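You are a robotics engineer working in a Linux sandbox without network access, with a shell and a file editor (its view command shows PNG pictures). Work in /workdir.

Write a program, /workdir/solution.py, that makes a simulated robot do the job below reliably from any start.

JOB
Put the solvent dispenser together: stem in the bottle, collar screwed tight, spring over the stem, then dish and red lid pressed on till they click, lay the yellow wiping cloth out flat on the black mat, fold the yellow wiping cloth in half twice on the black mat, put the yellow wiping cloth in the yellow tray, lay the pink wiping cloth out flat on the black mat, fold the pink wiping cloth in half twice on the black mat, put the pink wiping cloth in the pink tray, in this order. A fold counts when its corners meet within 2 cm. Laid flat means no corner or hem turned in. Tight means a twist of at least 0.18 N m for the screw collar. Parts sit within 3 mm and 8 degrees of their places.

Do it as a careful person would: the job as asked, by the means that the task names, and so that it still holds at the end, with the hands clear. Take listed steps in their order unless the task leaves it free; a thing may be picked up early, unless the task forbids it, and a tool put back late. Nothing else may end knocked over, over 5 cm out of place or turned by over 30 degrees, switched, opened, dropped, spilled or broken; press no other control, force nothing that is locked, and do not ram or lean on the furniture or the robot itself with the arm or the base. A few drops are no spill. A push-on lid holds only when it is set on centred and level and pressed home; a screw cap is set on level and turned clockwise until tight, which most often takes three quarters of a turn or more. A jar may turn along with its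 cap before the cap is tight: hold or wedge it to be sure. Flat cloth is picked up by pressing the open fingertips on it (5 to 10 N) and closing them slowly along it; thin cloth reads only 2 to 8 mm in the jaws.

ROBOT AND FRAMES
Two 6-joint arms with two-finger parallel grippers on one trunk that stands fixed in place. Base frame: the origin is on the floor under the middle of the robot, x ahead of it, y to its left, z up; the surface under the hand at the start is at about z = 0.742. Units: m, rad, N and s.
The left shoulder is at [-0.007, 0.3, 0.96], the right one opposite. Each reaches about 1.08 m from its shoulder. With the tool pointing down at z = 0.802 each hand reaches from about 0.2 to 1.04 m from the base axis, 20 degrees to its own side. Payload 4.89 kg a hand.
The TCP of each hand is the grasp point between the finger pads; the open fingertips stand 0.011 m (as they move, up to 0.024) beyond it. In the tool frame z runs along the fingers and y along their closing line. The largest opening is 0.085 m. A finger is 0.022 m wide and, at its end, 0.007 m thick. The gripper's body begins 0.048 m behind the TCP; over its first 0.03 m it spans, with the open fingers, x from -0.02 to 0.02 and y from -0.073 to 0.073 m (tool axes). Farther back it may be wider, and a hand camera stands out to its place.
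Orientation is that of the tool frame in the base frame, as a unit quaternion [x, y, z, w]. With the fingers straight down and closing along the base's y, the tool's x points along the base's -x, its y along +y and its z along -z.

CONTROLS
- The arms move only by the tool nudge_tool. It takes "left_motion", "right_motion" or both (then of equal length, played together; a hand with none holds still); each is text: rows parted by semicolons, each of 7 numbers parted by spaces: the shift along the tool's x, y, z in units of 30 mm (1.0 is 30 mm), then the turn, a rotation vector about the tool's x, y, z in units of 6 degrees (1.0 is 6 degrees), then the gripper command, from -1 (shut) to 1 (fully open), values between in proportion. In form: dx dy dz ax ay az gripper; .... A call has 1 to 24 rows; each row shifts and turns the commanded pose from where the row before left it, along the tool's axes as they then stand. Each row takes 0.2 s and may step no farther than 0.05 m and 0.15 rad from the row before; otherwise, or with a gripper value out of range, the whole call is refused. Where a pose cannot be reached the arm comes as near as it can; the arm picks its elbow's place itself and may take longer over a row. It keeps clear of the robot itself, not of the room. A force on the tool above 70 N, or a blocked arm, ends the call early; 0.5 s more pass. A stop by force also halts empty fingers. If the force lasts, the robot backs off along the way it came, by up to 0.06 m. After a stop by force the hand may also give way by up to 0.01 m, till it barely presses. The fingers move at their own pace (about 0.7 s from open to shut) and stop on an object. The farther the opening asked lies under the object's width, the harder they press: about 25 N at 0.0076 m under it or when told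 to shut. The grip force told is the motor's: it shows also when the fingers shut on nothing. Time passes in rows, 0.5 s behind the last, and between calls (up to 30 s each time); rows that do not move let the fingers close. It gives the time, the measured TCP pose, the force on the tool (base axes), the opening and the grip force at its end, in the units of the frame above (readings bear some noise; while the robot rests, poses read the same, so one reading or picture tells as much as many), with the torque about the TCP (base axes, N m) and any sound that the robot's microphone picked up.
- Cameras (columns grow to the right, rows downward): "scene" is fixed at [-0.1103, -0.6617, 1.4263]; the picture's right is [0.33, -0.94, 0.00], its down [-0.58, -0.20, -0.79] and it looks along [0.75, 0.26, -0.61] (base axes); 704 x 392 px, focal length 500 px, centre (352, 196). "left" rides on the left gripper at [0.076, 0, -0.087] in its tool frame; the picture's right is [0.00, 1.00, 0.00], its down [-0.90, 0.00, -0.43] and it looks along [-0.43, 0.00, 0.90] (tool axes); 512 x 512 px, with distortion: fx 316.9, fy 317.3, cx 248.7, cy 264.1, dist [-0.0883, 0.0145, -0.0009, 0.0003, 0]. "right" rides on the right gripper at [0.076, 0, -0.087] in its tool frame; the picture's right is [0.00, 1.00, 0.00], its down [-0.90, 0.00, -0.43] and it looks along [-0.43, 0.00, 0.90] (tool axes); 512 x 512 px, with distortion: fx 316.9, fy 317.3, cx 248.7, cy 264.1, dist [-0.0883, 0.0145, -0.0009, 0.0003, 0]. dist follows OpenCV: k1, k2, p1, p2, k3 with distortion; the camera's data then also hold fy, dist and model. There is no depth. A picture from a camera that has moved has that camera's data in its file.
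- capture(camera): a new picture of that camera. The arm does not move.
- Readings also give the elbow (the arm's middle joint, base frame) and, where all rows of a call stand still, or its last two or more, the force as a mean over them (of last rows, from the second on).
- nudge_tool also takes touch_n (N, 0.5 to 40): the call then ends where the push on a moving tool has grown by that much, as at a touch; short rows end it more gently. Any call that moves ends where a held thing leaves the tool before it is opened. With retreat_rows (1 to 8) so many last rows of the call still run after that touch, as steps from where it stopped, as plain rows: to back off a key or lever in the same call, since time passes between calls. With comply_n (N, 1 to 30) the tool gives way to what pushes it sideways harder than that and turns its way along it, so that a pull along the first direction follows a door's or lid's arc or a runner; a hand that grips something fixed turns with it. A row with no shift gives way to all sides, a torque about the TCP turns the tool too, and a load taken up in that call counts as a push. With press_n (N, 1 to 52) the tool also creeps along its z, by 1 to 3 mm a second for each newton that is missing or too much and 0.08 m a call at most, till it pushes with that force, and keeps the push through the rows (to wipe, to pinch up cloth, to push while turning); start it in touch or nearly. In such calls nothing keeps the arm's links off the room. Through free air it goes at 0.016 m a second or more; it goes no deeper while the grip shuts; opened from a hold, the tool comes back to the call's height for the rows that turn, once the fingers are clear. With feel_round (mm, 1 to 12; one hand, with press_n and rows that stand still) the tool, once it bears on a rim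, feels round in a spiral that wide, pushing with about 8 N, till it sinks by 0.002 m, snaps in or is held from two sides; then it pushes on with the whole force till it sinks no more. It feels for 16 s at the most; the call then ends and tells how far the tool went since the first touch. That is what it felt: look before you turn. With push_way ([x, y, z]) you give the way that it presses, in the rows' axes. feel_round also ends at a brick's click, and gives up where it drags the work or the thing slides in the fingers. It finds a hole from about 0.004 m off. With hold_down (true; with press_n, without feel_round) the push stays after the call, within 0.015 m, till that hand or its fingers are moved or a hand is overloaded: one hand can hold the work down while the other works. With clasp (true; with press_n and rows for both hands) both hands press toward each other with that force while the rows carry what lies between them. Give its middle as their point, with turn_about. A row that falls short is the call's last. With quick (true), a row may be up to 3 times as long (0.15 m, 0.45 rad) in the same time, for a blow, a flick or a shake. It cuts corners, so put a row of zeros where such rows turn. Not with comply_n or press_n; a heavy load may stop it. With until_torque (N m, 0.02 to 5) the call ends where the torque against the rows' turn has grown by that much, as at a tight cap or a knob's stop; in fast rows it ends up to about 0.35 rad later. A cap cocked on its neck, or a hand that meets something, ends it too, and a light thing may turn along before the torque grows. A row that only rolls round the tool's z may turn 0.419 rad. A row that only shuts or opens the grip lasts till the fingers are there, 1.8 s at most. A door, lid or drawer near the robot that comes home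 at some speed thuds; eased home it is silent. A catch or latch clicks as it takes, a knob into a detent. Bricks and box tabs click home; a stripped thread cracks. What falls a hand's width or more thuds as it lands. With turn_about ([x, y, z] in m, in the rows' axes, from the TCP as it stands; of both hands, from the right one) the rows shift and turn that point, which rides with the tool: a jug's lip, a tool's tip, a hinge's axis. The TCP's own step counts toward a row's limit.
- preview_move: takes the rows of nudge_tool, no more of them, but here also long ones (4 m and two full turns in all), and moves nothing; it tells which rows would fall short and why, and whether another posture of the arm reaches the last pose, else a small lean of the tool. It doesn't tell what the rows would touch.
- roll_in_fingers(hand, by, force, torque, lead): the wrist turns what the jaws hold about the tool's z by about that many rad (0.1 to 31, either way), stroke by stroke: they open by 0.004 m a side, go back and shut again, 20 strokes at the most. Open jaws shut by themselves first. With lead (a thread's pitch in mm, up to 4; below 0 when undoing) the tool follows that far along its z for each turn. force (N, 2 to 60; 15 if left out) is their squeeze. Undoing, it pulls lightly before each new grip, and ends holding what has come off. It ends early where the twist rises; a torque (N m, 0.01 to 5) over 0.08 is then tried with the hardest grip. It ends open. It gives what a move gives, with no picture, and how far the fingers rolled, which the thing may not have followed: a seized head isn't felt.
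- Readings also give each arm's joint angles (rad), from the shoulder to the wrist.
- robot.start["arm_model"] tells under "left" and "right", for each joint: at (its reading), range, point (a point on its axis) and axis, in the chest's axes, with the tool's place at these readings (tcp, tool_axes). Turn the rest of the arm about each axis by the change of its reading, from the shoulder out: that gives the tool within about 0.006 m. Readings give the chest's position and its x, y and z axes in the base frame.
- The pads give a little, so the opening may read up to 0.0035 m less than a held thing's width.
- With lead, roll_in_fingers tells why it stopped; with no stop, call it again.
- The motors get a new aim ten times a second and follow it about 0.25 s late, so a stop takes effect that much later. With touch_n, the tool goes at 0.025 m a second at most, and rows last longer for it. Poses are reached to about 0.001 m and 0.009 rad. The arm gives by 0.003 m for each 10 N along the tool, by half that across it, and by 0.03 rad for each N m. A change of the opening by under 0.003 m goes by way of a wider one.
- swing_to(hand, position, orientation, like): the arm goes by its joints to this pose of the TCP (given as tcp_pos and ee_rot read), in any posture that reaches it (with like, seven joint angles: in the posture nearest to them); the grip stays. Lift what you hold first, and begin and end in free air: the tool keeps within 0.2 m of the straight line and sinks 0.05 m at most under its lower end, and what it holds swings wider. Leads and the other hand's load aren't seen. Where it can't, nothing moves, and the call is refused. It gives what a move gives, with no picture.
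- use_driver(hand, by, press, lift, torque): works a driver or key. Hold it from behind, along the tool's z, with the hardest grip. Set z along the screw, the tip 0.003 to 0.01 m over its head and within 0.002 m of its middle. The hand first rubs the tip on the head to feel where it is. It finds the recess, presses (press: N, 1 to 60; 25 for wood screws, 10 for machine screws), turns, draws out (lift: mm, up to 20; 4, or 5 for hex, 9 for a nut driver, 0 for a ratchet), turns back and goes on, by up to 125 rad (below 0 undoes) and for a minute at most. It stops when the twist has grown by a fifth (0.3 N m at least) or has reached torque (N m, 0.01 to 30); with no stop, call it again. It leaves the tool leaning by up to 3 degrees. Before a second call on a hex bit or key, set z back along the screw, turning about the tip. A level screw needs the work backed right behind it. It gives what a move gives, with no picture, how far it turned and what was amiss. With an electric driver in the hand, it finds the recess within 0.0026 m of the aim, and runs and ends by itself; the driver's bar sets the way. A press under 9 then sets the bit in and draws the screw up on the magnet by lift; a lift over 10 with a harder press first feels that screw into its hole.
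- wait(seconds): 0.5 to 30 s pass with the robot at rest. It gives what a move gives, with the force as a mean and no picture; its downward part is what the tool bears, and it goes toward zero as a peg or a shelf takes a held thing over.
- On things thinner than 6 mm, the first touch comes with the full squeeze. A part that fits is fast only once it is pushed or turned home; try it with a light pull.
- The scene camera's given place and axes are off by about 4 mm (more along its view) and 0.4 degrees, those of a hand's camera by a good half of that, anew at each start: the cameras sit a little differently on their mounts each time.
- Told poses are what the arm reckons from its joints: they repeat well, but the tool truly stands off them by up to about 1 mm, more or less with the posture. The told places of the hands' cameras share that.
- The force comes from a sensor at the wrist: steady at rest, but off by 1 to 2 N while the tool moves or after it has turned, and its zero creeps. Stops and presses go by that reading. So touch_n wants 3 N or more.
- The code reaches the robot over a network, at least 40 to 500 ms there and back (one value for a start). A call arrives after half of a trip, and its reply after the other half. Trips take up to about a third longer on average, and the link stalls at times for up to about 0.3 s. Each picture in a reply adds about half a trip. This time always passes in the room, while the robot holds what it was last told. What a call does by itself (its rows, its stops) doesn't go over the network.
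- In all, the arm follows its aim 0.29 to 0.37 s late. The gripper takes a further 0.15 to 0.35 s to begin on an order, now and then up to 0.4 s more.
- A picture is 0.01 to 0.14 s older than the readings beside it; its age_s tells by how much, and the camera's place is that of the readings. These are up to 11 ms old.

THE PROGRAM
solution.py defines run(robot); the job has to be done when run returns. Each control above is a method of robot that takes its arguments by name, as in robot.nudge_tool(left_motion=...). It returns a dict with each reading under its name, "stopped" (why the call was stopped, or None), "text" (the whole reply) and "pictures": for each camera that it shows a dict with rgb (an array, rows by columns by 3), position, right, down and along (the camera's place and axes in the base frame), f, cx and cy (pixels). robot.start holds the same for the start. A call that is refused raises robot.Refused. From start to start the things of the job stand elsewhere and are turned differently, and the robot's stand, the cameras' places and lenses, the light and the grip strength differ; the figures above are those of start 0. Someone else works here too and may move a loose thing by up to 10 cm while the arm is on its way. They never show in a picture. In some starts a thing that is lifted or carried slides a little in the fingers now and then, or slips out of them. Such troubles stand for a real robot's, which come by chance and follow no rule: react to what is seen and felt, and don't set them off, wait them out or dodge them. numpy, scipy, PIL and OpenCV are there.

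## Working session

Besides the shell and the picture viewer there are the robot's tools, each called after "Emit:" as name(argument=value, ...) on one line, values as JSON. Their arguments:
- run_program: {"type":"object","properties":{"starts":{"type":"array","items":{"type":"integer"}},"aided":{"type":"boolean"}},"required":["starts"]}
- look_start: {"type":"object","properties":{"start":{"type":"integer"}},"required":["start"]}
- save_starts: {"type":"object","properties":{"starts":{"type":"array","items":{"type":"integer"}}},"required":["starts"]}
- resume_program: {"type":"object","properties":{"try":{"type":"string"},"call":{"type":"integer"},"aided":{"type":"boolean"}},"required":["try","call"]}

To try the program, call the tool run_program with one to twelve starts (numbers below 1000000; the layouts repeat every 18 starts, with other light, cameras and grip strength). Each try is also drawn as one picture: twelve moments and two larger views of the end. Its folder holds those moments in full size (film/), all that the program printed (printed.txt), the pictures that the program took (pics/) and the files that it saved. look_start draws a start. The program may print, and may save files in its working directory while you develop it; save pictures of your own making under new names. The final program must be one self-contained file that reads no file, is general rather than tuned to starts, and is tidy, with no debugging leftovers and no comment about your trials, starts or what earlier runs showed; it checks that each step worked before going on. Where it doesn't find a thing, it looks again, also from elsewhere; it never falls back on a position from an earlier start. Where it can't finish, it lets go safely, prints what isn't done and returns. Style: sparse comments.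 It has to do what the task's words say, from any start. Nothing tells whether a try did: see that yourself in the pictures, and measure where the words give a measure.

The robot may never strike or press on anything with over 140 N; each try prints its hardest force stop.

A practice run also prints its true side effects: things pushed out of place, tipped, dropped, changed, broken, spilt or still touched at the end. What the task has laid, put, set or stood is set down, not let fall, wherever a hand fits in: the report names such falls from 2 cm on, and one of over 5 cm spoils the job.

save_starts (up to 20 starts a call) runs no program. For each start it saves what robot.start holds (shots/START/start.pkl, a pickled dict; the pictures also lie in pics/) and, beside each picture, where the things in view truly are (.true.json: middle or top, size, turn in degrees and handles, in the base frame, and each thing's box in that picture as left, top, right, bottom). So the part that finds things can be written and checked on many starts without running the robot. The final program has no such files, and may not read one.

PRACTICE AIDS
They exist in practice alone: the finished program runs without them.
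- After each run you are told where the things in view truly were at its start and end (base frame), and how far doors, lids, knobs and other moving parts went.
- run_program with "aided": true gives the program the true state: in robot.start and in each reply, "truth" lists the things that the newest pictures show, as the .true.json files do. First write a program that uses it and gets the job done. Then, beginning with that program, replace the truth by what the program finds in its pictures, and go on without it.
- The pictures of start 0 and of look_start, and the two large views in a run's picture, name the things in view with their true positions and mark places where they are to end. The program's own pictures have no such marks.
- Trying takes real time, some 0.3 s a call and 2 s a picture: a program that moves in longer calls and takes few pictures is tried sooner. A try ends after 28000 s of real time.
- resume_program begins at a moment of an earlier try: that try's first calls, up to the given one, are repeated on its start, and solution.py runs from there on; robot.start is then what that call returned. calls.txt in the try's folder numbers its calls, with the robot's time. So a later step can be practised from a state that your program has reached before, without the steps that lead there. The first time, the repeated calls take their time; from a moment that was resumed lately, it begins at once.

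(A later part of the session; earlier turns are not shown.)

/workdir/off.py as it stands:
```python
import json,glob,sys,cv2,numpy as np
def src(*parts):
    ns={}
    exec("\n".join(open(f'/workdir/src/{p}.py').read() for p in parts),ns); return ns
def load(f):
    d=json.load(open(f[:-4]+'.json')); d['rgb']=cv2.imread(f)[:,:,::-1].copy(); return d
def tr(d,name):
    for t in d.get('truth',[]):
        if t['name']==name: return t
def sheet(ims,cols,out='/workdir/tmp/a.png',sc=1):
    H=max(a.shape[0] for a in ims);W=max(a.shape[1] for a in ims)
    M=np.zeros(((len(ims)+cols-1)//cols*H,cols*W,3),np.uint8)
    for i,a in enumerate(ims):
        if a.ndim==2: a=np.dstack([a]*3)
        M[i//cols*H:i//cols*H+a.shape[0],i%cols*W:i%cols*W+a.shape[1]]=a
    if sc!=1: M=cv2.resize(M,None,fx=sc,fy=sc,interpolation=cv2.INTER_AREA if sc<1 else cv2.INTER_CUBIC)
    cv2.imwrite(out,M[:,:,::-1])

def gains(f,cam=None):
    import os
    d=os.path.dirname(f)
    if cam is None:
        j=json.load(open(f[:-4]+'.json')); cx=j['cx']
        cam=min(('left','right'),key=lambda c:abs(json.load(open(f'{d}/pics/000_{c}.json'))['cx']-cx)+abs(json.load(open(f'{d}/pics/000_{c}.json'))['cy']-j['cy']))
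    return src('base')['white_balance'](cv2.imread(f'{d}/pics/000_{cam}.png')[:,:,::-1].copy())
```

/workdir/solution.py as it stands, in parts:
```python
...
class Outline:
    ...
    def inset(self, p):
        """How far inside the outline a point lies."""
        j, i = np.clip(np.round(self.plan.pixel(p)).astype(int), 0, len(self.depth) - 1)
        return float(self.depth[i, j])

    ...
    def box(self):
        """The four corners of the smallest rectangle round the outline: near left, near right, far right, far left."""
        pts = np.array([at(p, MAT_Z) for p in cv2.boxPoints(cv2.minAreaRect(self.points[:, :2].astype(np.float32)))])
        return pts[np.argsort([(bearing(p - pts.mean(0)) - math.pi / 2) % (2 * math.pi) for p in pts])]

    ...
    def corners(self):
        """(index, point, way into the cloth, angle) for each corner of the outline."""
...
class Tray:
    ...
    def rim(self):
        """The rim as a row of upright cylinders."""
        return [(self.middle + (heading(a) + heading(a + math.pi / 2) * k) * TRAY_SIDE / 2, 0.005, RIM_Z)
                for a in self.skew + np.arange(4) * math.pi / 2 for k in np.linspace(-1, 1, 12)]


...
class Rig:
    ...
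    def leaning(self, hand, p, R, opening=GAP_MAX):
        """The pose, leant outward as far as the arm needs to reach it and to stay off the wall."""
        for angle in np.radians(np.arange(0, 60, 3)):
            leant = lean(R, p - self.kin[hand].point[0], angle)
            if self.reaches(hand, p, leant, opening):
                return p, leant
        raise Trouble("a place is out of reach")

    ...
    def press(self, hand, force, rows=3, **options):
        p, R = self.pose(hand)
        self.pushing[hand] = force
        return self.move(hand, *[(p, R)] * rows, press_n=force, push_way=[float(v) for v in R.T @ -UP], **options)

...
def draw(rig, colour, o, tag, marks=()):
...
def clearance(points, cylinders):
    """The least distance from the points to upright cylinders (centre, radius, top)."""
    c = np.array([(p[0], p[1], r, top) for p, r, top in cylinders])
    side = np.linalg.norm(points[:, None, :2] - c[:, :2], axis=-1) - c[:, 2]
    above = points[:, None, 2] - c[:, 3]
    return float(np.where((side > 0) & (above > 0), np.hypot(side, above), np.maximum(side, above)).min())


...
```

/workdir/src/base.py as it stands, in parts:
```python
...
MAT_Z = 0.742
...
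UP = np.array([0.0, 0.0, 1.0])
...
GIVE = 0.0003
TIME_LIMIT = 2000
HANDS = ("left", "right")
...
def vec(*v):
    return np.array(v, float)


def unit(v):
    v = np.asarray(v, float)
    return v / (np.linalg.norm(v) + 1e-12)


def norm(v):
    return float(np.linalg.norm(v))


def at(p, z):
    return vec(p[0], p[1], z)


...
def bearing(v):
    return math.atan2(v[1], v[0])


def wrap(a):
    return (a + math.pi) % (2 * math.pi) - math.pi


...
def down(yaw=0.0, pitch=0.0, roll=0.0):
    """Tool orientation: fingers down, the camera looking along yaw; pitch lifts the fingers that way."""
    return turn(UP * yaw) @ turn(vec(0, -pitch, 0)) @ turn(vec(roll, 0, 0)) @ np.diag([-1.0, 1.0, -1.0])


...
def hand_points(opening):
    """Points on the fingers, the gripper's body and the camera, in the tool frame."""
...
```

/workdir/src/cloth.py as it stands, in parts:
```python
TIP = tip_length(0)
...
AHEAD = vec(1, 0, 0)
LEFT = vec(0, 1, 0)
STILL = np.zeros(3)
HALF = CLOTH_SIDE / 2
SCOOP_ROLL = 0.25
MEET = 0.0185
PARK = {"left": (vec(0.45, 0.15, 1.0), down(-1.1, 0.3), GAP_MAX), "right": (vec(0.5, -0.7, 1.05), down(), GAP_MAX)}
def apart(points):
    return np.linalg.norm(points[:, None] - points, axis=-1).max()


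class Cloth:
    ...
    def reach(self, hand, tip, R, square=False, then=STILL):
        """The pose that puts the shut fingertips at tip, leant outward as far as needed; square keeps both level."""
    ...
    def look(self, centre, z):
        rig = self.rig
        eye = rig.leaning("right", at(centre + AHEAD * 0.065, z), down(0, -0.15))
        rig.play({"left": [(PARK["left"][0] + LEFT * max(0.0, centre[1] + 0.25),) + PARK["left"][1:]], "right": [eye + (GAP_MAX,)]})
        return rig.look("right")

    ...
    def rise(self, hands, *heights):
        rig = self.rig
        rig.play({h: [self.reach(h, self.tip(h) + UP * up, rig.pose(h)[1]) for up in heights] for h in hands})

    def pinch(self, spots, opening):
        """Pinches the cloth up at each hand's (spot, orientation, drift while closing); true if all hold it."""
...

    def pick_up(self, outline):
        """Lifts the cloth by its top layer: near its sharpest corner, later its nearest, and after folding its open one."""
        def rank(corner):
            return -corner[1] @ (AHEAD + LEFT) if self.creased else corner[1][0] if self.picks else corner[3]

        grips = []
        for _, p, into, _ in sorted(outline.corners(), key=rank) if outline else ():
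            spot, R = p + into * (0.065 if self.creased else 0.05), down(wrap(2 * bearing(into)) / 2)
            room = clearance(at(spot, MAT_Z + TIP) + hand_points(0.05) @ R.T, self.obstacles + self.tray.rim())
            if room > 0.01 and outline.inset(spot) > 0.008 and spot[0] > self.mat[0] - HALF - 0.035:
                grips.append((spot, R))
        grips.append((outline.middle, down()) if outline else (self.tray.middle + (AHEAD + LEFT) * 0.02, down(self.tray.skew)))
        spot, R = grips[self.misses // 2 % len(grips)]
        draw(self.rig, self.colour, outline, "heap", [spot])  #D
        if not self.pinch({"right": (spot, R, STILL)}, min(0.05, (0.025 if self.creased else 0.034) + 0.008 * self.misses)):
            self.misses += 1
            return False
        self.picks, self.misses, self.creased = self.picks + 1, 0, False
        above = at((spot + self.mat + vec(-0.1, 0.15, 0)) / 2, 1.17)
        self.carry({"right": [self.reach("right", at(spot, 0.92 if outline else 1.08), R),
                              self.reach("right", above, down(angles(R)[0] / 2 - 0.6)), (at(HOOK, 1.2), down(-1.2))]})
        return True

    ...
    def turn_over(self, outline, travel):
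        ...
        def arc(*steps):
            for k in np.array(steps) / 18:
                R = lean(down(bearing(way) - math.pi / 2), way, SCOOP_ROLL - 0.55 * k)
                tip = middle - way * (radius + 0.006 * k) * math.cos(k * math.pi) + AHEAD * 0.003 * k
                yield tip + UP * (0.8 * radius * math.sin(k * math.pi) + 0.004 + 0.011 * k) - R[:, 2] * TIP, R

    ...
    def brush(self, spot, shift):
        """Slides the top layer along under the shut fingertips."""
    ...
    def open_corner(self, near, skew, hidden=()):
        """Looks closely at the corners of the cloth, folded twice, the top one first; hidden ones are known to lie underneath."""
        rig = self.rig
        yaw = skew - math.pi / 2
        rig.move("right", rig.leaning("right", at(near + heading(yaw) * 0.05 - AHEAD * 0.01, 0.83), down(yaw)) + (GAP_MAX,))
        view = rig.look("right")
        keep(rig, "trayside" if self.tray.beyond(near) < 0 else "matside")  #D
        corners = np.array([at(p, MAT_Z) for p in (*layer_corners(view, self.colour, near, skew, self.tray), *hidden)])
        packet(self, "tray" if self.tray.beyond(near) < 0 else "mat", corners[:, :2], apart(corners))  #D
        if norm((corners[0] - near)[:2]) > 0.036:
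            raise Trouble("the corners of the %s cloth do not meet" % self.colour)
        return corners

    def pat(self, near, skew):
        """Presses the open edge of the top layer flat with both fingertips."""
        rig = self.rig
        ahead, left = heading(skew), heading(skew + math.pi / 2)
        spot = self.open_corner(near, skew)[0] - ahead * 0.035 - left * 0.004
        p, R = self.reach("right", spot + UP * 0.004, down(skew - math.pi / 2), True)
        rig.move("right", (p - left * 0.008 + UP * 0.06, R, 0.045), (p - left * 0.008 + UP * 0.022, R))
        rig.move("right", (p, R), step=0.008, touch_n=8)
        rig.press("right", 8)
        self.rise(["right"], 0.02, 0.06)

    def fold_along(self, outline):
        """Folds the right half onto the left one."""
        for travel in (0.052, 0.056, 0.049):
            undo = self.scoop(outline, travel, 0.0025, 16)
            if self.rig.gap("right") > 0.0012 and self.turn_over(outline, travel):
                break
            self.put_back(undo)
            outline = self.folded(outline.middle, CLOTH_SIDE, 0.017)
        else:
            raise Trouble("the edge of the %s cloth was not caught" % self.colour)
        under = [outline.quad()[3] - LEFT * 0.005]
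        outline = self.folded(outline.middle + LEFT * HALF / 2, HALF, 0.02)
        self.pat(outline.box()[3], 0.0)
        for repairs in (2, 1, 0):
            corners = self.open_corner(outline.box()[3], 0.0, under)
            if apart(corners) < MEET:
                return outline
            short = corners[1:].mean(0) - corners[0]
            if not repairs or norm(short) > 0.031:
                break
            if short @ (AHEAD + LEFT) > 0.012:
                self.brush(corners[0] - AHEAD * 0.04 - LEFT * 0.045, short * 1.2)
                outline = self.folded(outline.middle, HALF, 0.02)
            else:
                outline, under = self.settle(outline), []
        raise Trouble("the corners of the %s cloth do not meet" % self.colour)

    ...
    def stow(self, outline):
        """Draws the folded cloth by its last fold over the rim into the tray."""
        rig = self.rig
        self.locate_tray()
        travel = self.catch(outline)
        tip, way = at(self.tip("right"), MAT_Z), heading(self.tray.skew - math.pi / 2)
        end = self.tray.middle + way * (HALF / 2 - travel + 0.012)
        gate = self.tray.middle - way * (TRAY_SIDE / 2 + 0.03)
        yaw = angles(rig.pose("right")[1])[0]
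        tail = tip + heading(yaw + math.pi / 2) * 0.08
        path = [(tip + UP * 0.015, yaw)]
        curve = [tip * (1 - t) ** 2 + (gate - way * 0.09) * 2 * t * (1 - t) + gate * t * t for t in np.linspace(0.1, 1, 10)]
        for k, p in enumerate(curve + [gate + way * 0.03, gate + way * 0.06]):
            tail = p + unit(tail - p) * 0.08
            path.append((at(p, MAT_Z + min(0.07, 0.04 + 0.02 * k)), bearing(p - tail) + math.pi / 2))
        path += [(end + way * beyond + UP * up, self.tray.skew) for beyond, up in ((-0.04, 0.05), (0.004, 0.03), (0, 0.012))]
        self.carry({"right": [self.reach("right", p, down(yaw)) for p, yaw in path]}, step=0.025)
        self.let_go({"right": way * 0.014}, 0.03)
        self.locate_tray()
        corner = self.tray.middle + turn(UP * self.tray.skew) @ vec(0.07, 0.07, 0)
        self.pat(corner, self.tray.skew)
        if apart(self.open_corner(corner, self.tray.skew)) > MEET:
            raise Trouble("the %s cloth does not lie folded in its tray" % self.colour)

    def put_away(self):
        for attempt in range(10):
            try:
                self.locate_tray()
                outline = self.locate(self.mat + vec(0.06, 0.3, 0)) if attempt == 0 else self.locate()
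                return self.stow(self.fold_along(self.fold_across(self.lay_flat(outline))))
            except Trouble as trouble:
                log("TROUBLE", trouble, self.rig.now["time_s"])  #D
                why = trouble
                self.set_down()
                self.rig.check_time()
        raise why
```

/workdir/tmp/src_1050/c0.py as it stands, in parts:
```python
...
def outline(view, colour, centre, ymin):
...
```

```bash
cd /workdir && python3 story.py 049 | cut -c1-1500; python3 z35.py 049
```

```text
start1059 [DISPENSER DONE 234.7]
    (.31) PICK p2 lA rQ (.54) RELAY p2/2 (.88) unroll (.95) RELAY p2/2 (.89) unroll (.99) smooth (1.0) p2/2 F1 sc6.3 F2 mat 10/est16 mat 15/est15 sc9.2 tray 16/est18 tray 16/est16 [CLOTH DONE yellow 518.9]
    (.26) PICK p2 lA rQ- rQ (.55) RELAY p2/2 !!k cloth was not carried to its place 655.1!! (.32) PICK p2 lA rQ (.6) RELAY p2/2 (.9) unroll (.99) p2/2 F1 sc3.3 F2 mat 32/est37 !!orners of the pink cloth do not meet 859.3!! (.27) PICK miss (.27) PICK p2 lA rQ (.53) RELAY p2/2 (.93) unroll (.99) p2/2 F1 sc4.3 F2 mat 94/est105 !!rners of the pink cloth do not meet 1065.5!! (.26) PICK miss (.27) PICK p2 lA rQ (.58) RELAY p2/3 (.93) !!there were too many attempts 1215.6!! !!there were too many attempts 1223.8!!
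start1060 [DISPENSER DONE 206.2]
    (.33) PICK p3 lA rQ (.6) RELAY p2/2 (.9) unroll (.96) RELAY p2/2 (.96) unroll (1.0) p2/2 F1 sc8.4 F2 mat 14/est16 mat 17/est17 sc8.9 tray 14/est11 tray 14/est9 [CLOTH DONE yellow 480.4]
    (.28) PICK p2 lA rQ (.6) RELAY p2/2 (.98) p2/2 F1 sc7.6 F2 mat 21/est17 mat 21/est18 sc8.1 tray 13/est14 tray 14/est10 [CLOTH DONE pink 700.6]
   
start1061 [DISPENSER DONE 208.8]
    (.35) PICK p4 lA rQ (.68) RELAY p2/2 (.89) unroll (.96) RELAY p2/2 (.96) unroll (1.0) p2/2 F1 sc3.2 F2 mat 15/est14 mat 15/est16 sc3.6 tray 13/est13 tray 13/est13 [CLOTH DONE yellow 477.2]
    (.27) PICK p3 lA rQ (.59) RELAY p2/2 (.86) unroll (.89) RELAY p2/2 (.93) unroll (.97) RELAY p2/2 (.93) unroll (.98) PICK miss (.97) p2/2 F1 sc3.2 F2 mat 25/est30 mat 23/est27 F2 mat 14/est20 F2 mat 20/est24 !!orners of the pink cloth do not meet 795.3!! (.27) PICK p2 lA rQ (.59) RELAY p2/2 (.96) p2/2 F1 !!orners of the pink cloth do not meet 941.0!! (.51) PICK p2 lA rQ (.38) PICK p2 lA rQ (.56) RELAY p2/2 (.91) unroll (.97) smooth (.96) smooth (.88) RELAY p2/2 (.92) unroll (.98) !!there were too many attempts 1210.3!! !!there were too many attempts 1218.3!!
start1062 [DISPENSER DONE 265.9]
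    (.33) PICK p3 lA rQ (.54) RELAY p2/2 (.95) unroll (.95) RELAY p2/2 (.95) unroll (.98) smooth (.98) p2/2 F1 sc9.5 F2 mat 18/est23 mat 17/est16 sc8.7 tray 29/est23 tray 28/est22 !!loth does not lie folded in its tray 533.9!! (.27) PICK miss (.27) PICK p3 lA rA lA rQ (.59) PICK miss (.6) RELAY p2/2 (.93) unroll (.98) p2/2 F1 sc4.5 F2 mat 13/est16 mat 11/est15 sc6.7 tray 11/est14 tray 11/est15 [CLOTH DONE yellow 882.0]
    (.25) PICK p3 lA rQ (.49) RELAY p2/2 (.87) unroll (.88) RELAY p8/2 (.97) unroll (.98) smooth (1.0) p2/2 F1 !!rners of the pink cloth do not meet 1089.4!! (.5) PICK p2 lA rQ (.66) RELAY p2/2 (.92) unroll (.98) !!there were too many attempts 1212.1!! !!there were too many attempts 1219.6!!
start1063 [DISPENSER DONE 202.7]
    (.33) PICK p4 lA rQ (.57) RELAY p2/4 (.93) unroll (.97) RELAY p2/2 (.87) unroll (.95) RELAY p2/2 (.92) unroll (.98) p2/2 F1 sc3.7 F2 mat 16/est17 mat 17/est18 sc1.9 tray 10/est4 tray 10/est19 !!loth does not lie folded in its tray 519.5!! (.28) PICK p2 lA rQ (.6) RELAY p3/2 (.86) unroll (.93) RELAY p2/3 (.88) unroll (.96) smooth (.96) RELAY p2/2 (.9) unroll (.99) PICK p2 lA rQ (.3) PICK p2 lA rQ (.6) RELAY p2/2 (.88) unroll (.97) p2/2 F1 sc4.3 F2 mat 15/est20 mat 13/est13 sc5.3 tray 9/est11 tray 7/est22 !!oth does not lie folded in its tray 1079.7!! (.26) PICK p2 lA rQ (.58) RELAY p2/2 (.74) !!there were too many attempts 1224.9!! !!there were too many attempts 1233.9!!
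start1064 [DISPENSER DONE 216.3]
    (.34) PICK p3 lA rQ (.59) RELAY p2/2 (.91) unroll (.97) RELAY p2/2 (.91) unroll (.98) p2/2 F1 sc3.6 F2 mat 20/est10 mat 20/est18 sc5.2 tray 8/est7 tray 7/est5 [CLOTH DONE yellow 488.4]
    (.27) PICK p3 lA rQ (.7) RELAY p2/2 (.95) unroll (.98) p2/2 F1 sc3.6 F2 mat 12/est14 mat 12/est13 sc3.2 tray 17/est18 tray 17/est20 !!loth does not lie folded in its tray 726.2!! (.27) PICK miss (.26) PICK p2 lA rQ (.61) RELAY p2/2 (.91) unroll (.96) p2/2 F1 sc10.0 F2 mat 13/est14 mat 15/est15 sc8.0 tray 11/est12 tray 11/est11 [CLOTH DONE pink 1019.4]
   
start1065 [DISPENSER DONE 252.6]
    (.34) PICK p3 lA rQ (.47) PICK p2 !!w cloth was not carried to its place 373.5!! (.25) PICK p3 lA rQ (.59) RELAY p2/2 (.94) unroll (.98) p2/2 F1 sc6.0 F2 mat 40/est102 !!ners of the yellow cloth do not meet 570.5!! (.24) PICK miss (.25) PICK p2 lA rQ (.6) RELAY p2/2 (.97) unroll (.98) smooth (1.0) p2/2 F1 sc3.6 F2 mat 19/est22 mat 19/est22 SETTLE sc9.6 F2 mat 17/est15 sc9.1 tray 17/est16 tray 17/est16 [CLOTH DONE yellow 863.1]
    (.29) PICK p6 lA rQ (.6) RELAY p3/2 (.97) unroll (.98) p2/2 F1 sc11.7 F2 mat 12/est7 mat 18/est21 F2 mat 18/est21 SETTLE sc6.5 F2 mat 7/est5 sc8.8 tray 22/est30 tray 18/est19 !!oth does not lie folded in its tray 1143.1!! (.27) PICK p4 lA rA lA rQ (.53) !!there were too many attempts 1341.1!! !!there were too many attempts 1349.4!!
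start1066 [DISPENSER DONE 263.1]
    (.33) PICK p8 lA rQ (.38) PICK miss (.38) PICK p2 lA- lA rQ (.58) RELAY p3/2 (.92) unroll (.98) p2/2 F1 sc3.6 F2 mat 24/est30 mat 19/est22 SETTLE sc10.1 F2 mat 20/est19 F2 mat 16/est13 sc8.3 tray 17/est15 tray 17/est13 [CLOTH DONE yellow 655.8]
    (.27) PICK p3 lA rA lA rQ (.38) PICK p1 lA rQ (.55) RELAY miss (.54) RELAY p1/2 (.96) unroll (.98) p2/2 F1 sc4.0 F2 !!rners of the pink cloth do not meet 1029.2!! (.26) PICK miss (.27) PICK p1 lA rQ- rQ- rQ (.35) PICK p8 lA rQ (.67) !!there were too many attempts 1276.3!! !!there were too many attempts 1284.9!!
start1067 [DISPENSER DONE 275.7]
    (.34) PICK p3 lA rQ (.36) PICK p2 lA rQ (.37) PICK p2 lA rA lA rQ (.67) RELAY p2/2 (.9) unroll (.98) p2/2 F1 sc4.5 F2 mat 17/est14 mat 18/est15 sc4.7 tray 15/est15 tray 15/est15 [CLOTH DONE yellow 690.7]
    (.35) PICK !!a place is out of reach 702.3!! (.35) PICK !!a place is out of reach 725.7!! (.35) PICK !!a place is out of reach 747.8!! (.35) PICK !!a place is out of reach 769.4!! (.35) PICK !!a place is out of reach 793.0!! (.35) PICK !!a place is out of reach 815.1!! (.35) PICK !!a place is out of reach 837.5!! (.35) PICK !!a place is out of reach 859.0!! (.35) PICK !!a place is out of reach 881.0!! (.35) PICK !!a place is out of reach 902.2!! !!a place is out of reach 912.7!!
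start1068 [DISPENSER DONE 256.0]
    (.32) PICK p3 lA rQ (.65) RELAY p2/2 (.87) unroll (.94) RELAY p2/2 (.89) unroll (.99) p2/2 F1 sc8.4 F2 mat 23/est10 mat 23/est23 SETTLE sc6.7 F2 mat 14/est5 sc8.4 tray 14/est14 tray 14/est13 [CLOTH DONE yellow 575.1]
    (.27) PICK p3 lA rQ (.55) RELAY miss (.53) RELAY p2/2 (.96) unroll (.98) p2/2 F1 sc8.7 F2 mat 88/est108 !!orners of the pink cloth do not meet 797.9!! (.27) PICK p2 lA rQ (.59) RELAY p2/2 (.97) unroll (.98) p2/2 F1 sc3.2 F2 mat 21/est22 mat 22/est18 sc8.4 tray 15/est16 tray 14/est12 [CLOTH DONE pink 1045.8]
   
start1069 [DISPENSER DONE 238.5]
    (.34) PICK p4 lA rQ (.38) PICK p3 lA rQ (.53) RELAY p2/10 (.98) unroll (.99) p2/2 F1 sc5.2 F2 mat 22/est5 mat 22/est20 SETTLE sc8.0 F2 mat 9/est4 sc4.4 tray 5/est2 tray 5/est2 [CLOTH DONE yellow 621.1]
    (.31) PICK miss (.31) PICK miss (.31) PICK p7 lA rQ (.55) RELAY p2/2 (.9) unroll (.98) RELAY p2/2 (.92) unroll (.98) p2/2 F1 sc6.4 F2 mat 28/est34 !!orners of the pink cloth do not meet 917.0!! (.26) PICK p2 lA rQ (.65) RELAY p3/3 (.94) unroll (.97) smooth (.98) smooth (.98) RELAY p2/3 (.92) unroll (.98) p2/2 F1 sc10.8 BEHIND F1 sc10.4 BEHIND F1 sc3.6 F2 mat 65/est110 !!rners of the pink cloth do not meet 1242.0!! !!there were too many attempts 1252.9!!
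start1070 [DISPENSER DONE 195.7]
    (.34) PICK p3 lA rQ (.48) RELAY miss (.48) RELAY p3/2 (.75) PICK p2 lA rQ- rQ (.6) RELAY p2/2 (.75) RELAY p2/3 (.71) PICK p2 lA rQ (.57) RELAY p2/3 (.55) RELAY p3/3 (.56) PICK p2 lA rQ (.65) RELAY p2/2 (.92) unroll (.97) p2/2 F1 sc9.9 F2 mat 33/est37 !!ners of the yellow cloth do not meet 822.8!! (.26) PICK p2 lA rQ (.68) RELAY p3/2 (.94) p2/2 F1 sc6.8 F2 mat 14/est21 mat 12/est14 sc9.1 tray 17/est29 tray 16/est24 !!oth does not lie folded in its tray 1063.6!! (.27) PICK miss (.26) PICK p2 lA rQ (.6) !!there were too many attempts 1230.4!! !!there were too many attempts 1239.4!!
R
49 59 F1   1   4|  0   7 M y  3   9   0 x4 -8 z  1  17 =10 M y  3   9   5 x4-14 z  0  14 =15 T y  3   4 -12 x4 -3 z  3  12 =16 T y  2   4 -12 x4 -2 z  3   9 =16
49 60 F1   2   4|  4   7 M y -1  11  -2 x4  1 z 12  21 =14 M y  0  16   7 x4 -5 z 10  10 =17 T y  1   2 -11 x4  0 z 13  10 =14 T y  2   3 -10 x4  1 z 13   8 =14
49 60 F1   1   8|  1   7 M y  2  20   7 x4  0 z  7  22 =21 M y  2  20  14 x4 -5 z  6  12 =21 T y  2  13   2 x4 -6 z 10  13 =13 T y  3  14   4 x4 -5 z  9   9 =14
49 61 F1   3   2|  0   4 M y -1  14   2 x4  6 z  2  15 =15 M y -1  14   7 x4  5 z  0   8 =15 T y  1   3  -9 x4  8 z  4  10 =13 T y  1   3  -9 x4  9 z  3   8 =13
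49 61 F1   2   1|  6   4 M y  0   1 -23 x4 -4 z  4  23 =25 M y -1   2 -20 x4 -4 z  3  20 =23 M y  0  13   0 x4 -3 z  0  19 =14 M y -1  19   7 x4 -2 z  0  19 =20
49 61 F1  -1   6|  4  11
49 62 F1   4   6|  1   6 M y  4  15  -3 x4  3 z  9  23 =18 M y  4  17   6 x4  0 z  0  14 =17 T y  3   5 -19 x4 14 z  8  12 =29 T y  2   4 -18 x4 15 z  6  10 =28
49 62 F1   3   5|  5   6 M y  2   6   4 x4 -8 z 15  23 =13 M y  2   6   8 x4 -6 z 15   8 =11 T y  0  -8  -5 x4  0 z 13  10 =11 T y  1  -5  -4 x4  1 z 10   9 =11
49 63 F1  -2   1|  3   9 M y -2  10   7 x4-14 z 17  19 =16 M y -2  10  11 x4-12 z 17  15 =17 T y  0  10   3 x4 -1 z 17  16 =10 T y  0   9   5 x4  0 z 19  13 =10
49 64 F1   2   7|  4   6 M y  2  20  12 x4 -6 z  0  10 =20 M y  2  20  12 x4 -6 z  0  11 =20 T y  3   6   4 x4 -6 z  3  11 = 8 T y  3   6   4 x4 -5 z  3   7 = 7
49 64 F1   2   2|  1   4 M y -1   9  -3 x4  4 z 13  20 =12 M y  1  12   5 x4 -2 z  7  11 =12 T y  1   6  -9 x4  7 z  9  12 =17 T y  1   6  -8 x4  7 z  8   8 =17
49 64 F1   3   6|  6   8 M y  3  12   3 x4 -2 z 18  22 =13 M y  3  15   9 x4-11 z 12  13 =15 T y  5  10  -1 x4 -5 z 11   9 =11 T y  5  10  -1 x4 -4 z 10   8 =11
49 65 F1  -2   1|  4   6 M y -1  10   2 x4  0 z 11  11 =12 M y  0  18  11 x4 -6 z  4   8 =18 M y  0  18  15 x4  1 z  3   6 =18 M y  0   5   0 x4  1 z  6   7 = 7 T y  1   4 -16 x4 11 z  9   5 =22 T y  1   4 -14 x4  6 z  8   6 =18
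49 67 F1   1   8|  6   8 M y  2  12  11 x4-11 z 19  15 =17 M y  2  16  14 x4 -9 z 12   8 =18 T y  4   5   3 x4-14 z 16  13 =15 T y  5   7   4 x4-14 z 14  11 =15
49 68 F1   3   3|  3   3 M y  1  22  15 x4 -1 z  1   4 =23 M y  1  22  15 x4  2 z  0   6 =23 M y  1  13   7 x4 -6 z  5   8 =14 T y  1  13   0 x4 -3 z  5   8 =14 T y  1  13   0 x4 -3 z  5   8 =14
49 68 F1   2   6|  5   3 M y  4  25 -57 x4-26 z  2  26 =88
49 68 F1   1   7|  4   8 M y  2  19   7 x4-11 z  4  26 =21 M y  2  21  16 x4-10 z  1  12 =22 T y  2  12   0 x4 -3 z  7  18 =15 T y  1  12   2 x4 -3 z  8  13 =14
49 69 F1   1   8|  7  10 M y  3  22  20 x4 -3 z 12  12 =22 M y  3  22  20 x4 -2 z 11  10 =22 M y  3   7   6 x4  1 z 14  14 = 9 T y  4   0  -1 x4  4 z 14  15 = 5 T y  3   1  -1 x4  4 z 13  13 = 5
49 69 F1   0   7|  3   4 M y  4  23  -3 x4-10 z  4  28 =28
49 69 F1   0   2|  7   3 M y  1  10 -55 x4-16 z 12  33 =65
49 70 F1   7   5| -8   9 M y  2  13 -18 x4 11 z -2  23 =33
49 70 F1   5   5|  6  11 M y  1   9  -3 x4 -1 z  7  20 =14 M y  2  11   5 x4 -4 z  7   9 =12 T y  2   3 -14 x4  4 z  5  10 =17 T y  2   3 -13 x4  2 z  5   8 =16
B
49 59 F1   8  -3|  0  -5 M y -3  18 -14 x4 10 z  2  18 =32
49 59 F1   4  -4|  0  -4 M y -5   6 -76 x4-41 z  8  10 =94
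49 65 F1   2  -8|  1   0 M y -4 -31 -40 x4  5 z 17  18 =40
49 65 F1  -2  -1|  2   2 M y -2  16  -3 x4  1 z  8  25 =19 M y -2  17   3 x4  1 z  0   8 =19 M y -2   7 -10 x4  2 z  7  10 =17 T y  2   5 -12 x4 -1 z 10  12 =17 T y  2   5 -12 x4  0 z 10  11 =17
49 66 F1   3  -2|  1  -3 M y -3  16  -8 x4  4 z  0  23 =24 M y -3  16  -1 x4  5 z  0   5 =19 M y -2   6 -13 x4  5 z  4   7 =20 M y -1  13   3 x4  0 z  0   5 =16 T y  1   6 -10 x4  0 z  6   8 =17 T y  1   7  -9 x4  2 z  5   7 =17
49 66 F1   6  -3|  1  -4
```

```bash
cd /workdir && cp src/cloth.py src/cloth_049.txt && python3 - <<'E'
def sub(path,a,b):
    s=open(path).read(); assert s.count(a)==1,(path,a,s.count(a)); open(path,'w').write(s.replace(a,b))
c='src/cloth.py'
sub(c,"MEET = 0.0185","MEET = 0.0172")
sub(c,"(radius + 0.006 * k)","(radius + 0.005 * k)")
sub(c,'''        eye = rig.leaning("right", at(centre + AHEAD * 0.065, z), down(0, -0.15))
''','''        p = vec(min(centre[0] + 0.065, rig.wall - 0.11), centre[1], z)
        out = at(p - rig.kin["right"].point[0], 0)
        eye = rig.leaning("right", p - unit(out) * max(0.0, norm(out) - 0.94), down(0, -0.15))
''')
sub(c,'''    def pick_up(self, outline):
''','''    def has_room(self, spot, R):
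        """Whether the right hand can pinch there."""
        try:
            p, R = self.reach("right", at(spot, MAT_Z), R, True)
        except Trouble:
            return False
        return R[2, 2] < -0.75 and clearance(p + hand_points(0.05) @ R.T, self.obstacles + self.tray.rim()) > 0.01

    def pick_up(self, outline):
''')
sub(c,'''        grips = []
        for _, p, into, _ in sorted(outline.corners(), key=rank) if outline else ():
            spot, R = p + into * (0.065 if self.creased else 0.05), down(wrap(2 * bearing(into)) / 2)
            room = clearance(at(spot, MAT_Z + TIP) + hand_points(0.05) @ R.T, self.obstacles + self.tray.rim())
            if room > 0.01 and outline.inset(spot) > 0.008 and spot[0] > self.mat[0] - HALF - 0.035:
                grips.append((spot, R))
        grips.append((outline.middle, down()) if outline else (self.tray.middle + (AHEAD + LEFT) * 0.02, down(self.tray.skew)))
        spot, R = grips[self.misses // 2 % len(grips)]
        draw(self.rig, self.colour, outline, "heap", [spot])  #D
        if not self.pinch({"right": (spot, R, STILL)}, min(0.05, (0.025 if self.creased else 0.034) + 0.008 * self.misses)):
            self.misses += 1
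            return False
''','''        grips = []
        for _, p, into, _ in sorted(outline.corners(), key=rank) if outline else ():
            spot, R = p + into * (0.065 if self.creased else 0.05), down(wrap(2 * bearing(into)) / 2)
            if outline.inset(spot) > 0.008 and spot[0] > self.mat[0] - HALF - 0.035 and self.has_room(spot, R):
                grips.append((spot, R))
        if outline:
            grips.append((outline.middle, down(bearing(outline.middle - self.rig.kin["right"].point[0]))))
        else:
            grips.append((self.tray.middle + (AHEAD + LEFT) * 0.02, down(self.tray.skew)))
        spot, R = grips[self.misses // 2 % len(grips)]
        opening = min(0.05, (0.025 if self.creased else 0.034) + 0.008 * self.misses)
        self.misses += 1
        draw(self.rig, self.colour, outline, "heap", [spot])  #D
        if not self.pinch({"right": (spot, R, STILL)}, opening):
            return False
''')
sub(c,"near)[:2]) > 0.036","near)[:2]) > 0.05")
sub(c,'''        """Presses the open edge of the top layer flat with both fingertips."""
''','''        """Presses the open edge of the top layer flat with both fingertips; returns the corners as they lay before."""
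''')
sub(c,'''        spot = self.open_corner(near, skew)[0] - ahead * 0.035 - left * 0.004
        p, R = self.reach("right", spot + UP * 0.004, down(skew - math.pi / 2), True)
''','''        corners = self.open_corner(near, skew)
        p, R = self.reach("right", corners[0] - ahead * 0.035 + (UP - left) * 0.004, down(skew - math.pi / 2), True)
''')
sub(c,'''        rig.press("right", 8)
        self.rise(["right"], 0.02, 0.06)
''','''        rig.press("right", 8)
        self.rise(["right"], 0.02, 0.06)
        return corners
''')
sub(c,"for repairs in (2, 1, 0):","for repairs in (4, 3, 2, 1, 0):")
sub(c,'''            if apart(corners) < MEET:
                return outline
''','''            if apart(corners) < MEET and norm(corners[0] - outline.box()[3]) < 0.035:
                return outline
''')
sub(c,"norm(short) > 0.031","norm(short) > 0.036")
sub(c,'''            if short @ (AHEAD + LEFT) > 0.012:
                self.brush(corners[0] - AHEAD * 0.04 - LEFT * 0.045, short * 1.2)
''','''            if short @ (AHEAD + LEFT) > 0.014:
                self.brush(corners[0] - AHEAD * 0.04 - LEFT * 0.045, short)
''')
sub(c,'''        self.pat(corner, self.tray.skew)
        if apart(self.open_corner(corner, self.tray.skew)) > MEET:
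''','''        looks = (self.pat(corner, self.tray.skew), MEET - 0.003), (self.open_corner(corner, self.tray.skew), MEET)
        if not any(apart(corners) < most and norm(corners[0] - corner) < 0.035 for corners, most in looks):
''')
sub(c,"for attempt in range(10):","for attempt in range(30):")
sub('src/base.py',"TIME_LIMIT = 2000","TIME_LIMIT = 3500")
E
grep -h "brush\|PACKET mat" runs/049_start1061/log.txt runs/049_start1065/log.txt runs/049_start1066/log.txt | cut -c1-200
cat > strip.py <<'E'
import re
s=''.join(open('src/%s.py'%p).read() for p in 'base see csee rig disp cloth main'.split())
s=''.join(l for l in s.splitlines(True) if not l.rstrip().endswith('#D'))
open('solution.py','w').write(open('src/head.txt').read()+s)
E
cat > src/head.txt <<'E'
"""Puts the solvent dispenser together, then lays out, folds and stows the yellow and the pink cloth."""
E
python3 strip.py; python3 -m pyflakes solution.py; python3 -m py_compile solution.py; wc -l solution.py; grep -n "least_squares\|log(\|keep(\|tell(\|truth\|#" solution.py; cat src/see.py
```

```text
  PACKET mat [[4, -1, 2], [4, 14, 2], [6, 2, 15]] spread 15/est14 seen [[6, 1], [4, 16], [5, 14], [5, 14]] top 0.765 open 0.27 434.2
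  PACKET mat [[4, 14, 0], [4, -1, 1], [5, 7, 8]] spread 15/est16 seen [[6, 8], [5, 16], [6, 15], [6, 15], [5, 0]] top 0.764 open 0.28 442.2
  PACKET mat [[2, 0, 1], [1, 1, 4], [-4, -23, 23]] spread 25/est30 seen [[3, -27], [2, 3], [4, 1], [4, 1]] top 0.766 open 0.27 759.0
  PACKET mat [[1, -1, 1], [1, 2, 3], [-4, -20, 20]] spread 23/est27 seen [[0, -23], [1, 4], [3, 2], [3, 2], [2, -3]] top 0.763 open 0.27 766.3
brush [0.0022, 0.0293, 0.0]
  PACKET mat [[2, 13, 0], [2, 0, 1], [-3, 0, 19]] spread 14/est20 seen [[1, -5], [2, 15], [4, 13], [4, 13], [2, -3]] top 0.762 open 0.27 781.0
brush [0.0027, 0.0173, 0.0]
  PACKET mat [[2, 19, 0], [2, -1, 1], [-2, 7, 19]] spread 20/est24 seen [[3, 1], [2, 21], [5, 19], [5, 19], [2, -3]] top 0.764 open 0.27 795.3
  PACKET mat [[3, -4, 6], [9, -31, 17], [5, -40, 18]] spread 40/est102 seen [[55, -85], [0, 1], [1, 0], [10, -9]] top 0.766 open 0.24 570.5
  PACKET mat [[-2, 2, 0], [-2, 18, 8], [-1, -1, 25]] spread 19/est22 seen [[0, -4], [-1, 18], [0, 17], [0, 17]] top 0.769 open 0.26 792.1
  PACKET mat [[0, -19, 0], [-2, -17, 0], [-1, -14, 8]] spread 19/est22 seen [[0, -12], [1, 0], [1, 0], [1, 0], [-3, -21]] top 0.762 open 0.26 800.4
  PACKET mat [[-2, 2, 0], [-2, 9, 7], [0, -8, 10]] spread 17/est15 seen [[0, -6], [0, 9], [0, 9], [0, 9]] top 0.764 open 0.26 825.4
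  PACKET mat [[-1, -1, 2], [0, 2, 11], [3, 10, 11]] spread 12/est7 seen [[3, 4], [3, 11], [5, 9], [5, 9]] top 0.762 open 0.25 1057.0
  PACKET mat [[-1, 0, 2], [2, 18, 4], [-6, 11, 8]] spread 18/est21 seen [[-4, 8], [1, 20], [3, 18], [3, 18], [0, -1]] top 0.762 open 0.26 1064.6
brush [0.0072, 0.0073, 0.0]
  PACKET mat [[-1, 0, 2], [2, 18, 3], [1, 15, 6]] spread 18/est21 seen [[2, 18], [2, 20], [2, 20], [3, 18], [0, -1]] top 0.761 open 0.27 1079.4
  PACKET mat [[-2, 0, 2], [3, 5, 6], [1, 0, 7]] spread 7/est5 seen [[3, 2], [3, 7], [4, 5], [4, 5]] top 0.763 open 0.26 1103.2
  PACKET mat [[2, 16, 0], [4, -3, 2], [4, -8, 23]] spread 24/est30 seen [[4, -12], [2, 18], [3, 17], [3, 17]] top 0.781 open 0.26 570.9
  PACKET mat [[2, 16, 0], [4, -3, 1], [5, -1, 5]] spread 19/est22 seen [[5, 1], [2, 18], [3, 17], [3, 17], [5, -4]] top 0.773 open 0.27 579.3
  PACKET mat [[3, -2, 3], [0, 6, 4], [5, -13, 7]] spread 20/est19 seen [[4, -11], [-1, 7], [1, 6], [1, 6]] top 0.77 open 0.26 603.4
brush [-0.0053, 0.0206, 0.0]
  PACKET mat [[-5, 13, 0], [3, -1, 3], [0, 3, 5]] spread 16/est13 seen [[0, 4], [-6, 15], [-4, 14], [-4, 14]] top 0.762 open 0.26 618.5
1773 solution.py
7:from scipy.optimize import least_squares
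216:        self.deep = -np.log(self.light).astype(np.float32)
573:    light = view.sample(np.log(view.rgb.sum(-1, np.float32) + 10), P)
1107:        # The push holds the bottle on the table, so that it does not turn along.


def ramp(x, lo, hi):
    return np.clip((x - lo) / (hi - lo), 0, 1)


class Shades:
    """How much each pixel of a picture looks like each material, from 0 to 1."""

    def __init__(self, rgb):
        f = cv2.GaussianBlur(rgb.astype(np.float32), (0, 0), 0.7)
        r, g, b = f[..., 0] + 4, f[..., 1] + 4, f[..., 2] + 4
        light = (r + g + b) / 3
        green = (g - np.maximum(r, b)) / light
        upper = np.s_[:290]
        table = (green[upper] > 0.09) & (light[upper] > 70)
        level = np.percentile(light[upper][table], 70) if table.mean() > 0.03 else 2.6 * np.median(light[upper])
        self.light = light / level
        spread = (f.max(-1) - f.min(-1)) / (f.max(-1) + 15)
        plain = ramp(spread, 0.3, 0.2) * ramp((g - (r + b) / 2) / light, 0.15, 0.07)
        self.table = ramp(green, 0.04, 0.1)
        self.metal = plain * ramp(self.light, 0.45, 0.65)
        self.black = plain * ramp(self.light, 0.6, 0.48)
        self.white = plain * ramp(self.light, 0.8, 1.0)
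        self.grey = plain * ramp(self.light, 0.9, 0.75) * ramp(self.light, 0.25, 0.35)
        self.deep = -np.log(self.light).astype(np.float32)
        self.warm = (r - g) / level
        self.red = ramp((r - np.maximum(g, b)) / r, 0.42, 0.6) * ramp(self.light, 0.2, 0.35)
        self.bronze = ramp((g - b) / r, 0.1, 0.3) * ramp(g / r, 0.84, 0.74) * ramp(g / r, 0.35, 0.45)
        self.yellow = ramp((np.minimum(r, g) - b) / r, 0.15, 0.45) * ramp(g / r, 1.15, 1.03)
        self.pink = ramp((r - g) / r, 0.08, 0.22) * ramp((b - g) / r, 0.0, 0.06)


class Plan:
    """A square of a level plane as a map: x runs up, y to the left."""

    def __init__(self, view, centre, half, z, cell):
        n = int(2 * half / cell) + 1
        self.view, self.cell, self.z = view, cell, z
        self.corner = vec(centre[0] + half, centre[1] + half)
        self.P = self.world(np.stack(np.meshgrid(np.arange(n), np.arange(n)), -1))
        self.uv = view.project(self.P).astype(np.float32)
        self.seen = self.of(view.free) > 0.99

    def of(self, image):
        return cv2.remap(image, self.uv[..., 0], self.uv[..., 1], cv2.INTER_LINEAR)

    def world(self, ji):
        ji = np.asarray(ji, float)
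        x, y = self.corner[0] - ji[..., 1] * self.cell, self.corner[1] - ji[..., 0] * self.cell
        return np.stack([x, y, np.full(x.shape, self.z)], -1)

    def pixel(self, p):
        p = np.asarray(p, float)
        return np.stack([self.corner[1] - p[..., 1], self.corner[0] - p[..., 0]], -1) / self.cell

    def ring(self, image, inner, outer):
        """The mean of a map over a ring round each of its points."""
        n = int(outer / self.cell) + 1
        d = np.hypot(*np.ogrid[-n:n + 1, -n:n + 1]) * self.cell
        k = np.clip((outer - d) / self.cell + 0.5, 0, 1)
        if inner:
            k *= np.clip((d - inner) / self.cell + 0.5, 0, 1)
        return cv2.filter2D(image.astype(np.float32), -1, k / k.sum(), borderType=cv2.BORDER_CONSTANT)

    def behind(self, towers):
        """Where upright cylinders (centre, radius, top) hide the plane."""
        mask = np.zeros(self.seen.shape, np.uint8)
        eye = self.view.pos
        for centre, radius, top in towers:
            for z in np.linspace(TABLE_Z, top, 14):
                k = (eye[2] - self.z) / (eye[2] - z)
                j, i = self.pixel(eye + k * (at(centre, z) - eye))
                cv2.circle(mask, (round(j), round(i)), round(k * radius / self.cell), 1, -1)
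        return mask > 0

    def best(self, score):
        i, j = np.unravel_index(np.argmax(score), score.shape)
        return self.P[i, j].copy(), float(score[i, j])


def edge_fit(view, centre, edges, span=0.004):
    """Shifts a centre till circles round it lie on edges: (image, radius, top z, height of the wall, cap)."""
    a = np.arange(60) * math.pi / 30
    out = np.stack([np.cos(a), np.sin(a), 0 * a], -1)
    far = out @ (centre - view.pos) > 0
    for reach in (span, span / 6):
        g = np.linspace(-reach, reach, 17)
        tries = at(centre, 0) + np.stack(np.meshgrid(g, g, [0]), -1).reshape(-1, 1, 3)
        score = 0
        for image, radius, top, wall, cap in edges:
            P = tries + np.where(far, top, top - wall)[:, None] * UP
            step = view.sample(image, P + out * (radius - 0.001)) - view.sample(image, P + out * (radius + 0.001))
            score = score + np.clip(step / cap, -1, 1).mean(1)
        weight = np.exp((score - score.max()) / 0.01)
        centre = at(weight @ tries[:, 0] / weight.sum(), centre[2])
    return centre, float(score.max())


PARTS = {"collar": (0.0195, 0.018), "spring": (0.009, 0.017), "dish": (0.021, 0.019), "lid": (0.0235, 0.016)}
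NECK_Z = 0.832
POST_Z = 0.825
STEM_SHAPE = ((-0.057, -0.028, 0.006), (-0.028, -0.026, 0.015), (-0.026, -0.005, 0.0105), (-0.005, 0.005, 0.007),
              (0.005, 0.057, 0.003))
STEM_SLOPE = math.radians(8)


def find_mat(view):
    plan = Plan(view, view.pos + vec(0.2, 0, 0), 0.45, MAT_Z, 0.002)
    s = view.shades
    dark = ((plan.of(s.light + s.table + s.yellow + s.pink) < 0.62) & plan.seen).astype(np.uint8)
    dark = cv2.morphologyEx(dark, cv2.MORPH_OPEN, np.ones((5, 5)))
    for c in sorted(cv2.findContours(dark, cv2.RETR_LIST, cv2.CHAIN_APPROX_NONE)[0], key=cv2.contourArea)[::-1][:5]:
        filled = cv2.drawContours(np.zeros_like(dark), [c], 0, 1, -1)
        filled = cv2.morphologyEx(filled, cv2.MORPH_OPEN, np.ones((41, 41)))
        if filled.any():
            middle, size, _ = cv2.minAreaRect(cv2.findNonZero(filled))
            if all(abs(side * plan.cell - MAT_SIDE) < 0.03 for side in size):
                return plan.world(middle)
    return None


def find_wall(view, mat):
    """Where the table ends behind the mat, if the picture shows it."""
    plan = Plan(view, mat + vec(0.4, 0, 0), 0.2, TABLE_Z, 0.002)
    seen = plan.seen.sum(1)
    table = (plan.of(view.shades.table) * plan.seen).sum(1) > 0.4 * np.maximum(seen, 40)
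    last = np.argmax(table)
    return plan.P[last, 0, 0] if last > 5 and seen[last - 5] > 40 else None


def find_bottle(view, near, half):
    plan = Plan(view, near, half, NECK_Z - 0.004, 0.001)
    s = view.shades
    white = plan.of(s.white) * plan.seen
    deep = plan.of(np.clip(s.deep, -0.3, 0.9))
    score = plan.ring(white, 0.0115, 0.02) * np.clip(plan.ring(deep, 0, 0.007) - plan.ring(deep, 0.0115, 0.015), 0, 0.6) / 0.6
    return plan.best(score)


def find_white(view, near, half):
    """Roughly where the bottle stands, whatever is on it."""
    plan = Plan(view, near, half + 0.04, 0.8, 0.002)
    white = plan.of(view.shades.metal) * plan.seen
    filled = np.maximum(white, 0.7 * plan.of(1 - view.shades.table) * plan.seen)
    return plan.best(plan.ring(white, 0.02, 0.028) + plan.ring(filled, 0, 0.02) - 1.5 * plan.ring(white, 0.04, 0.05))


def top_edges(view, fitted):
    """The circles by which the bottle is measured when these parts are on it."""
    s = view.shades
    if "lid" in fitted:
        return [(s.warm, 0.0235, 0.879, 0.016, 0.5)]
    if "dish" in fitted:
        return [(1 - s.table, 0.021, 0.8755, 0, 0.8), (s.metal, 0.021, 0.8755, 0, 1.4)]
    if "collar" in fitted:
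        return [(-s.light, 0.0195, 0.838, 0.018, 0.35)]
    if "stem" in fitted:
        return [(1 - s.table, 0.028, 0.813, 0.07, 0.8)]
    return [(-s.light, 0.011, NECK_Z, 0, 0.3)]


def find_post(view, near, half):
    plan = Plan(view, near, half, POST_Z, 0.001)
    s = view.shades
    deep = plan.of(np.clip(s.deep, 0, 2))
    hole = np.clip(plan.ring(deep, 0, 0.009) - plan.ring(deep, 0.012, 0.0145), 0, 0.6) / 0.6
    free = np.clip(2 * plan.ring(plan.of(s.table), 0.017, 0.021), 0, 1)
    return plan.best(plan.ring(plan.of(s.grey) * plan.seen, 0.0115, 0.0145) * hole * free)


def find_part(view, name, near, half, towers, floor=MAT_Z - 0.001):
    """The likeliest place of a round part, and how well it fits."""
    radius, height = PARTS[name]
    s = view.shades
    plan = Plan(view, near, half + 0.03, floor + height * (0.55 if name in ("spring", "lid") else 0.95), 0.001)
    seen = plan.seen & ~plan.behind(towers)
    image = plan.of({"collar": s.black, "spring": s.bronze, "dish": s.metal, "lid": s.red}[name])
    inside = plan.ring(image * seen, 0.008 if name == "collar" else radius * 0.5 * (name == "spring"), radius - 0.001)
    outside = plan.ring(image * plan.seen, radius + 0.005, radius + 0.010)
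    score = inside - outside
    if name == "collar":
        deep = plan.of(np.clip(s.deep, 0.7, 3))
        hole = plan.ring(deep, 0, 0.005) - plan.ring(deep, 0.008, 0.016)
        score = ramp(inside, 0.6, 0.95) * np.maximum(np.tanh((hole - 0.1) / 0.4), ramp(score, 0.5, 0.9))
    if name == "spring":
        score = 1.4 * inside - 2 * outside - 2 * plan.ring(plan.of(s.yellow), 0.015, 0.022)
    if name == "dish":
        score = inside * (1 - 1.5 * outside)
    return plan.best(score * (np.abs(plan.P - near)[..., :2].max(-1) <= half))


def refine_part(view, name, centre, floor):
    radius, height = PARTS[name]
    s, top = view.shades, floor + height
    edges = {"collar": [(s.deep, 0.0065, top, 0, 0.7), (1 - s.table, radius, top, height, 1)],
             "spring": [(s.warm, radius, top, height, 0.3)],
             "dish": [(s.metal, radius, top, 0, 1)],
             "lid": [(s.warm, radius, top, height, 0.6)]}[name]
    return edge_fit(view, centre, edges, 0.006)


def stem_marks():
    """Points (along, across) inside the stem's outline and beside it, with their weights."""
    inside, outside = [], []
    for a, b, r in STEM_SHAPE:
        for s in np.arange(a + 0.001, b, 0.002):
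            inside += [(s, k * (r - 0.0015)) for k in (-1, 0, 1)]
            outside += [(s, k * (r + 0.003)) for k in (-1, 1)]
    outside += [(e, k * 0.002) for e in (-0.060, -0.061, -0.062, 0.060, 0.061, 0.062) for k in (-1, 1)]
    return np.array(inside + outside), np.r_[[1 / len(inside)] * len(inside), [-1.2 / len(outside)] * len(outside)]


def find_stem(view, near, half, towers):
    """The middle of the lying stem, the bearing of its tip, and how well it fits."""
    plan = Plan(view, near, half + 0.06, 0.752, 0.002)
    shade = view.shades.metal * (0.6 + 0.4 * view.shades.white)
    image = plan.of(cv2.GaussianBlur(shade, (0, 0), 0.7)) * (plan.seen & ~plan.behind(towers))
    marks, weights = stem_marks()
    found = []
    for a in np.radians(np.arange(0, 360, 5)):
        offset = marks[:, :1] * heading(a) + marks[:, 1:] * heading(a + math.pi / 2)
        k = np.zeros((71, 71), np.float32)
        np.add.at(k, tuple(np.round(35 - offset[:, :2] / plan.cell).astype(int).T), weights)
        score = cv2.filter2D(image, -1, k, borderType=cv2.BORDER_CONSTANT)
        found.append(plan.best(score * (np.abs(plan.P - near)[..., :2].max(-1) <= half)) + (a,))
    centre, _, a = max(found, key=lambda f: f[1])
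    for reach, sweep in ((0.004, 0.07), (0.0012, 0.02)):
        g = np.linspace(-reach, reach, 9)
        tries = at(centre, 0.752) + np.stack(np.meshgrid(g, g, [0]), -1).reshape(-1, 1, 3)
        found = []
        for b in a + np.linspace(-sweep, sweep, 7):
            axis = heading(b) * math.cos(STEM_SLOPE) - UP * math.sin(STEM_SLOPE)
            score = view.sample(shade, tries + marks[:, :1] * axis + marks[:, 1:] * heading(b + math.pi / 2)) @ weights
            found.append((tries[np.argmax(score), 0], b, float(score.max())))
        centre, a, best = max(found, key=lambda f: f[2])
    return centre, wrap(a), best
python3.13: No module named pyflakes
```

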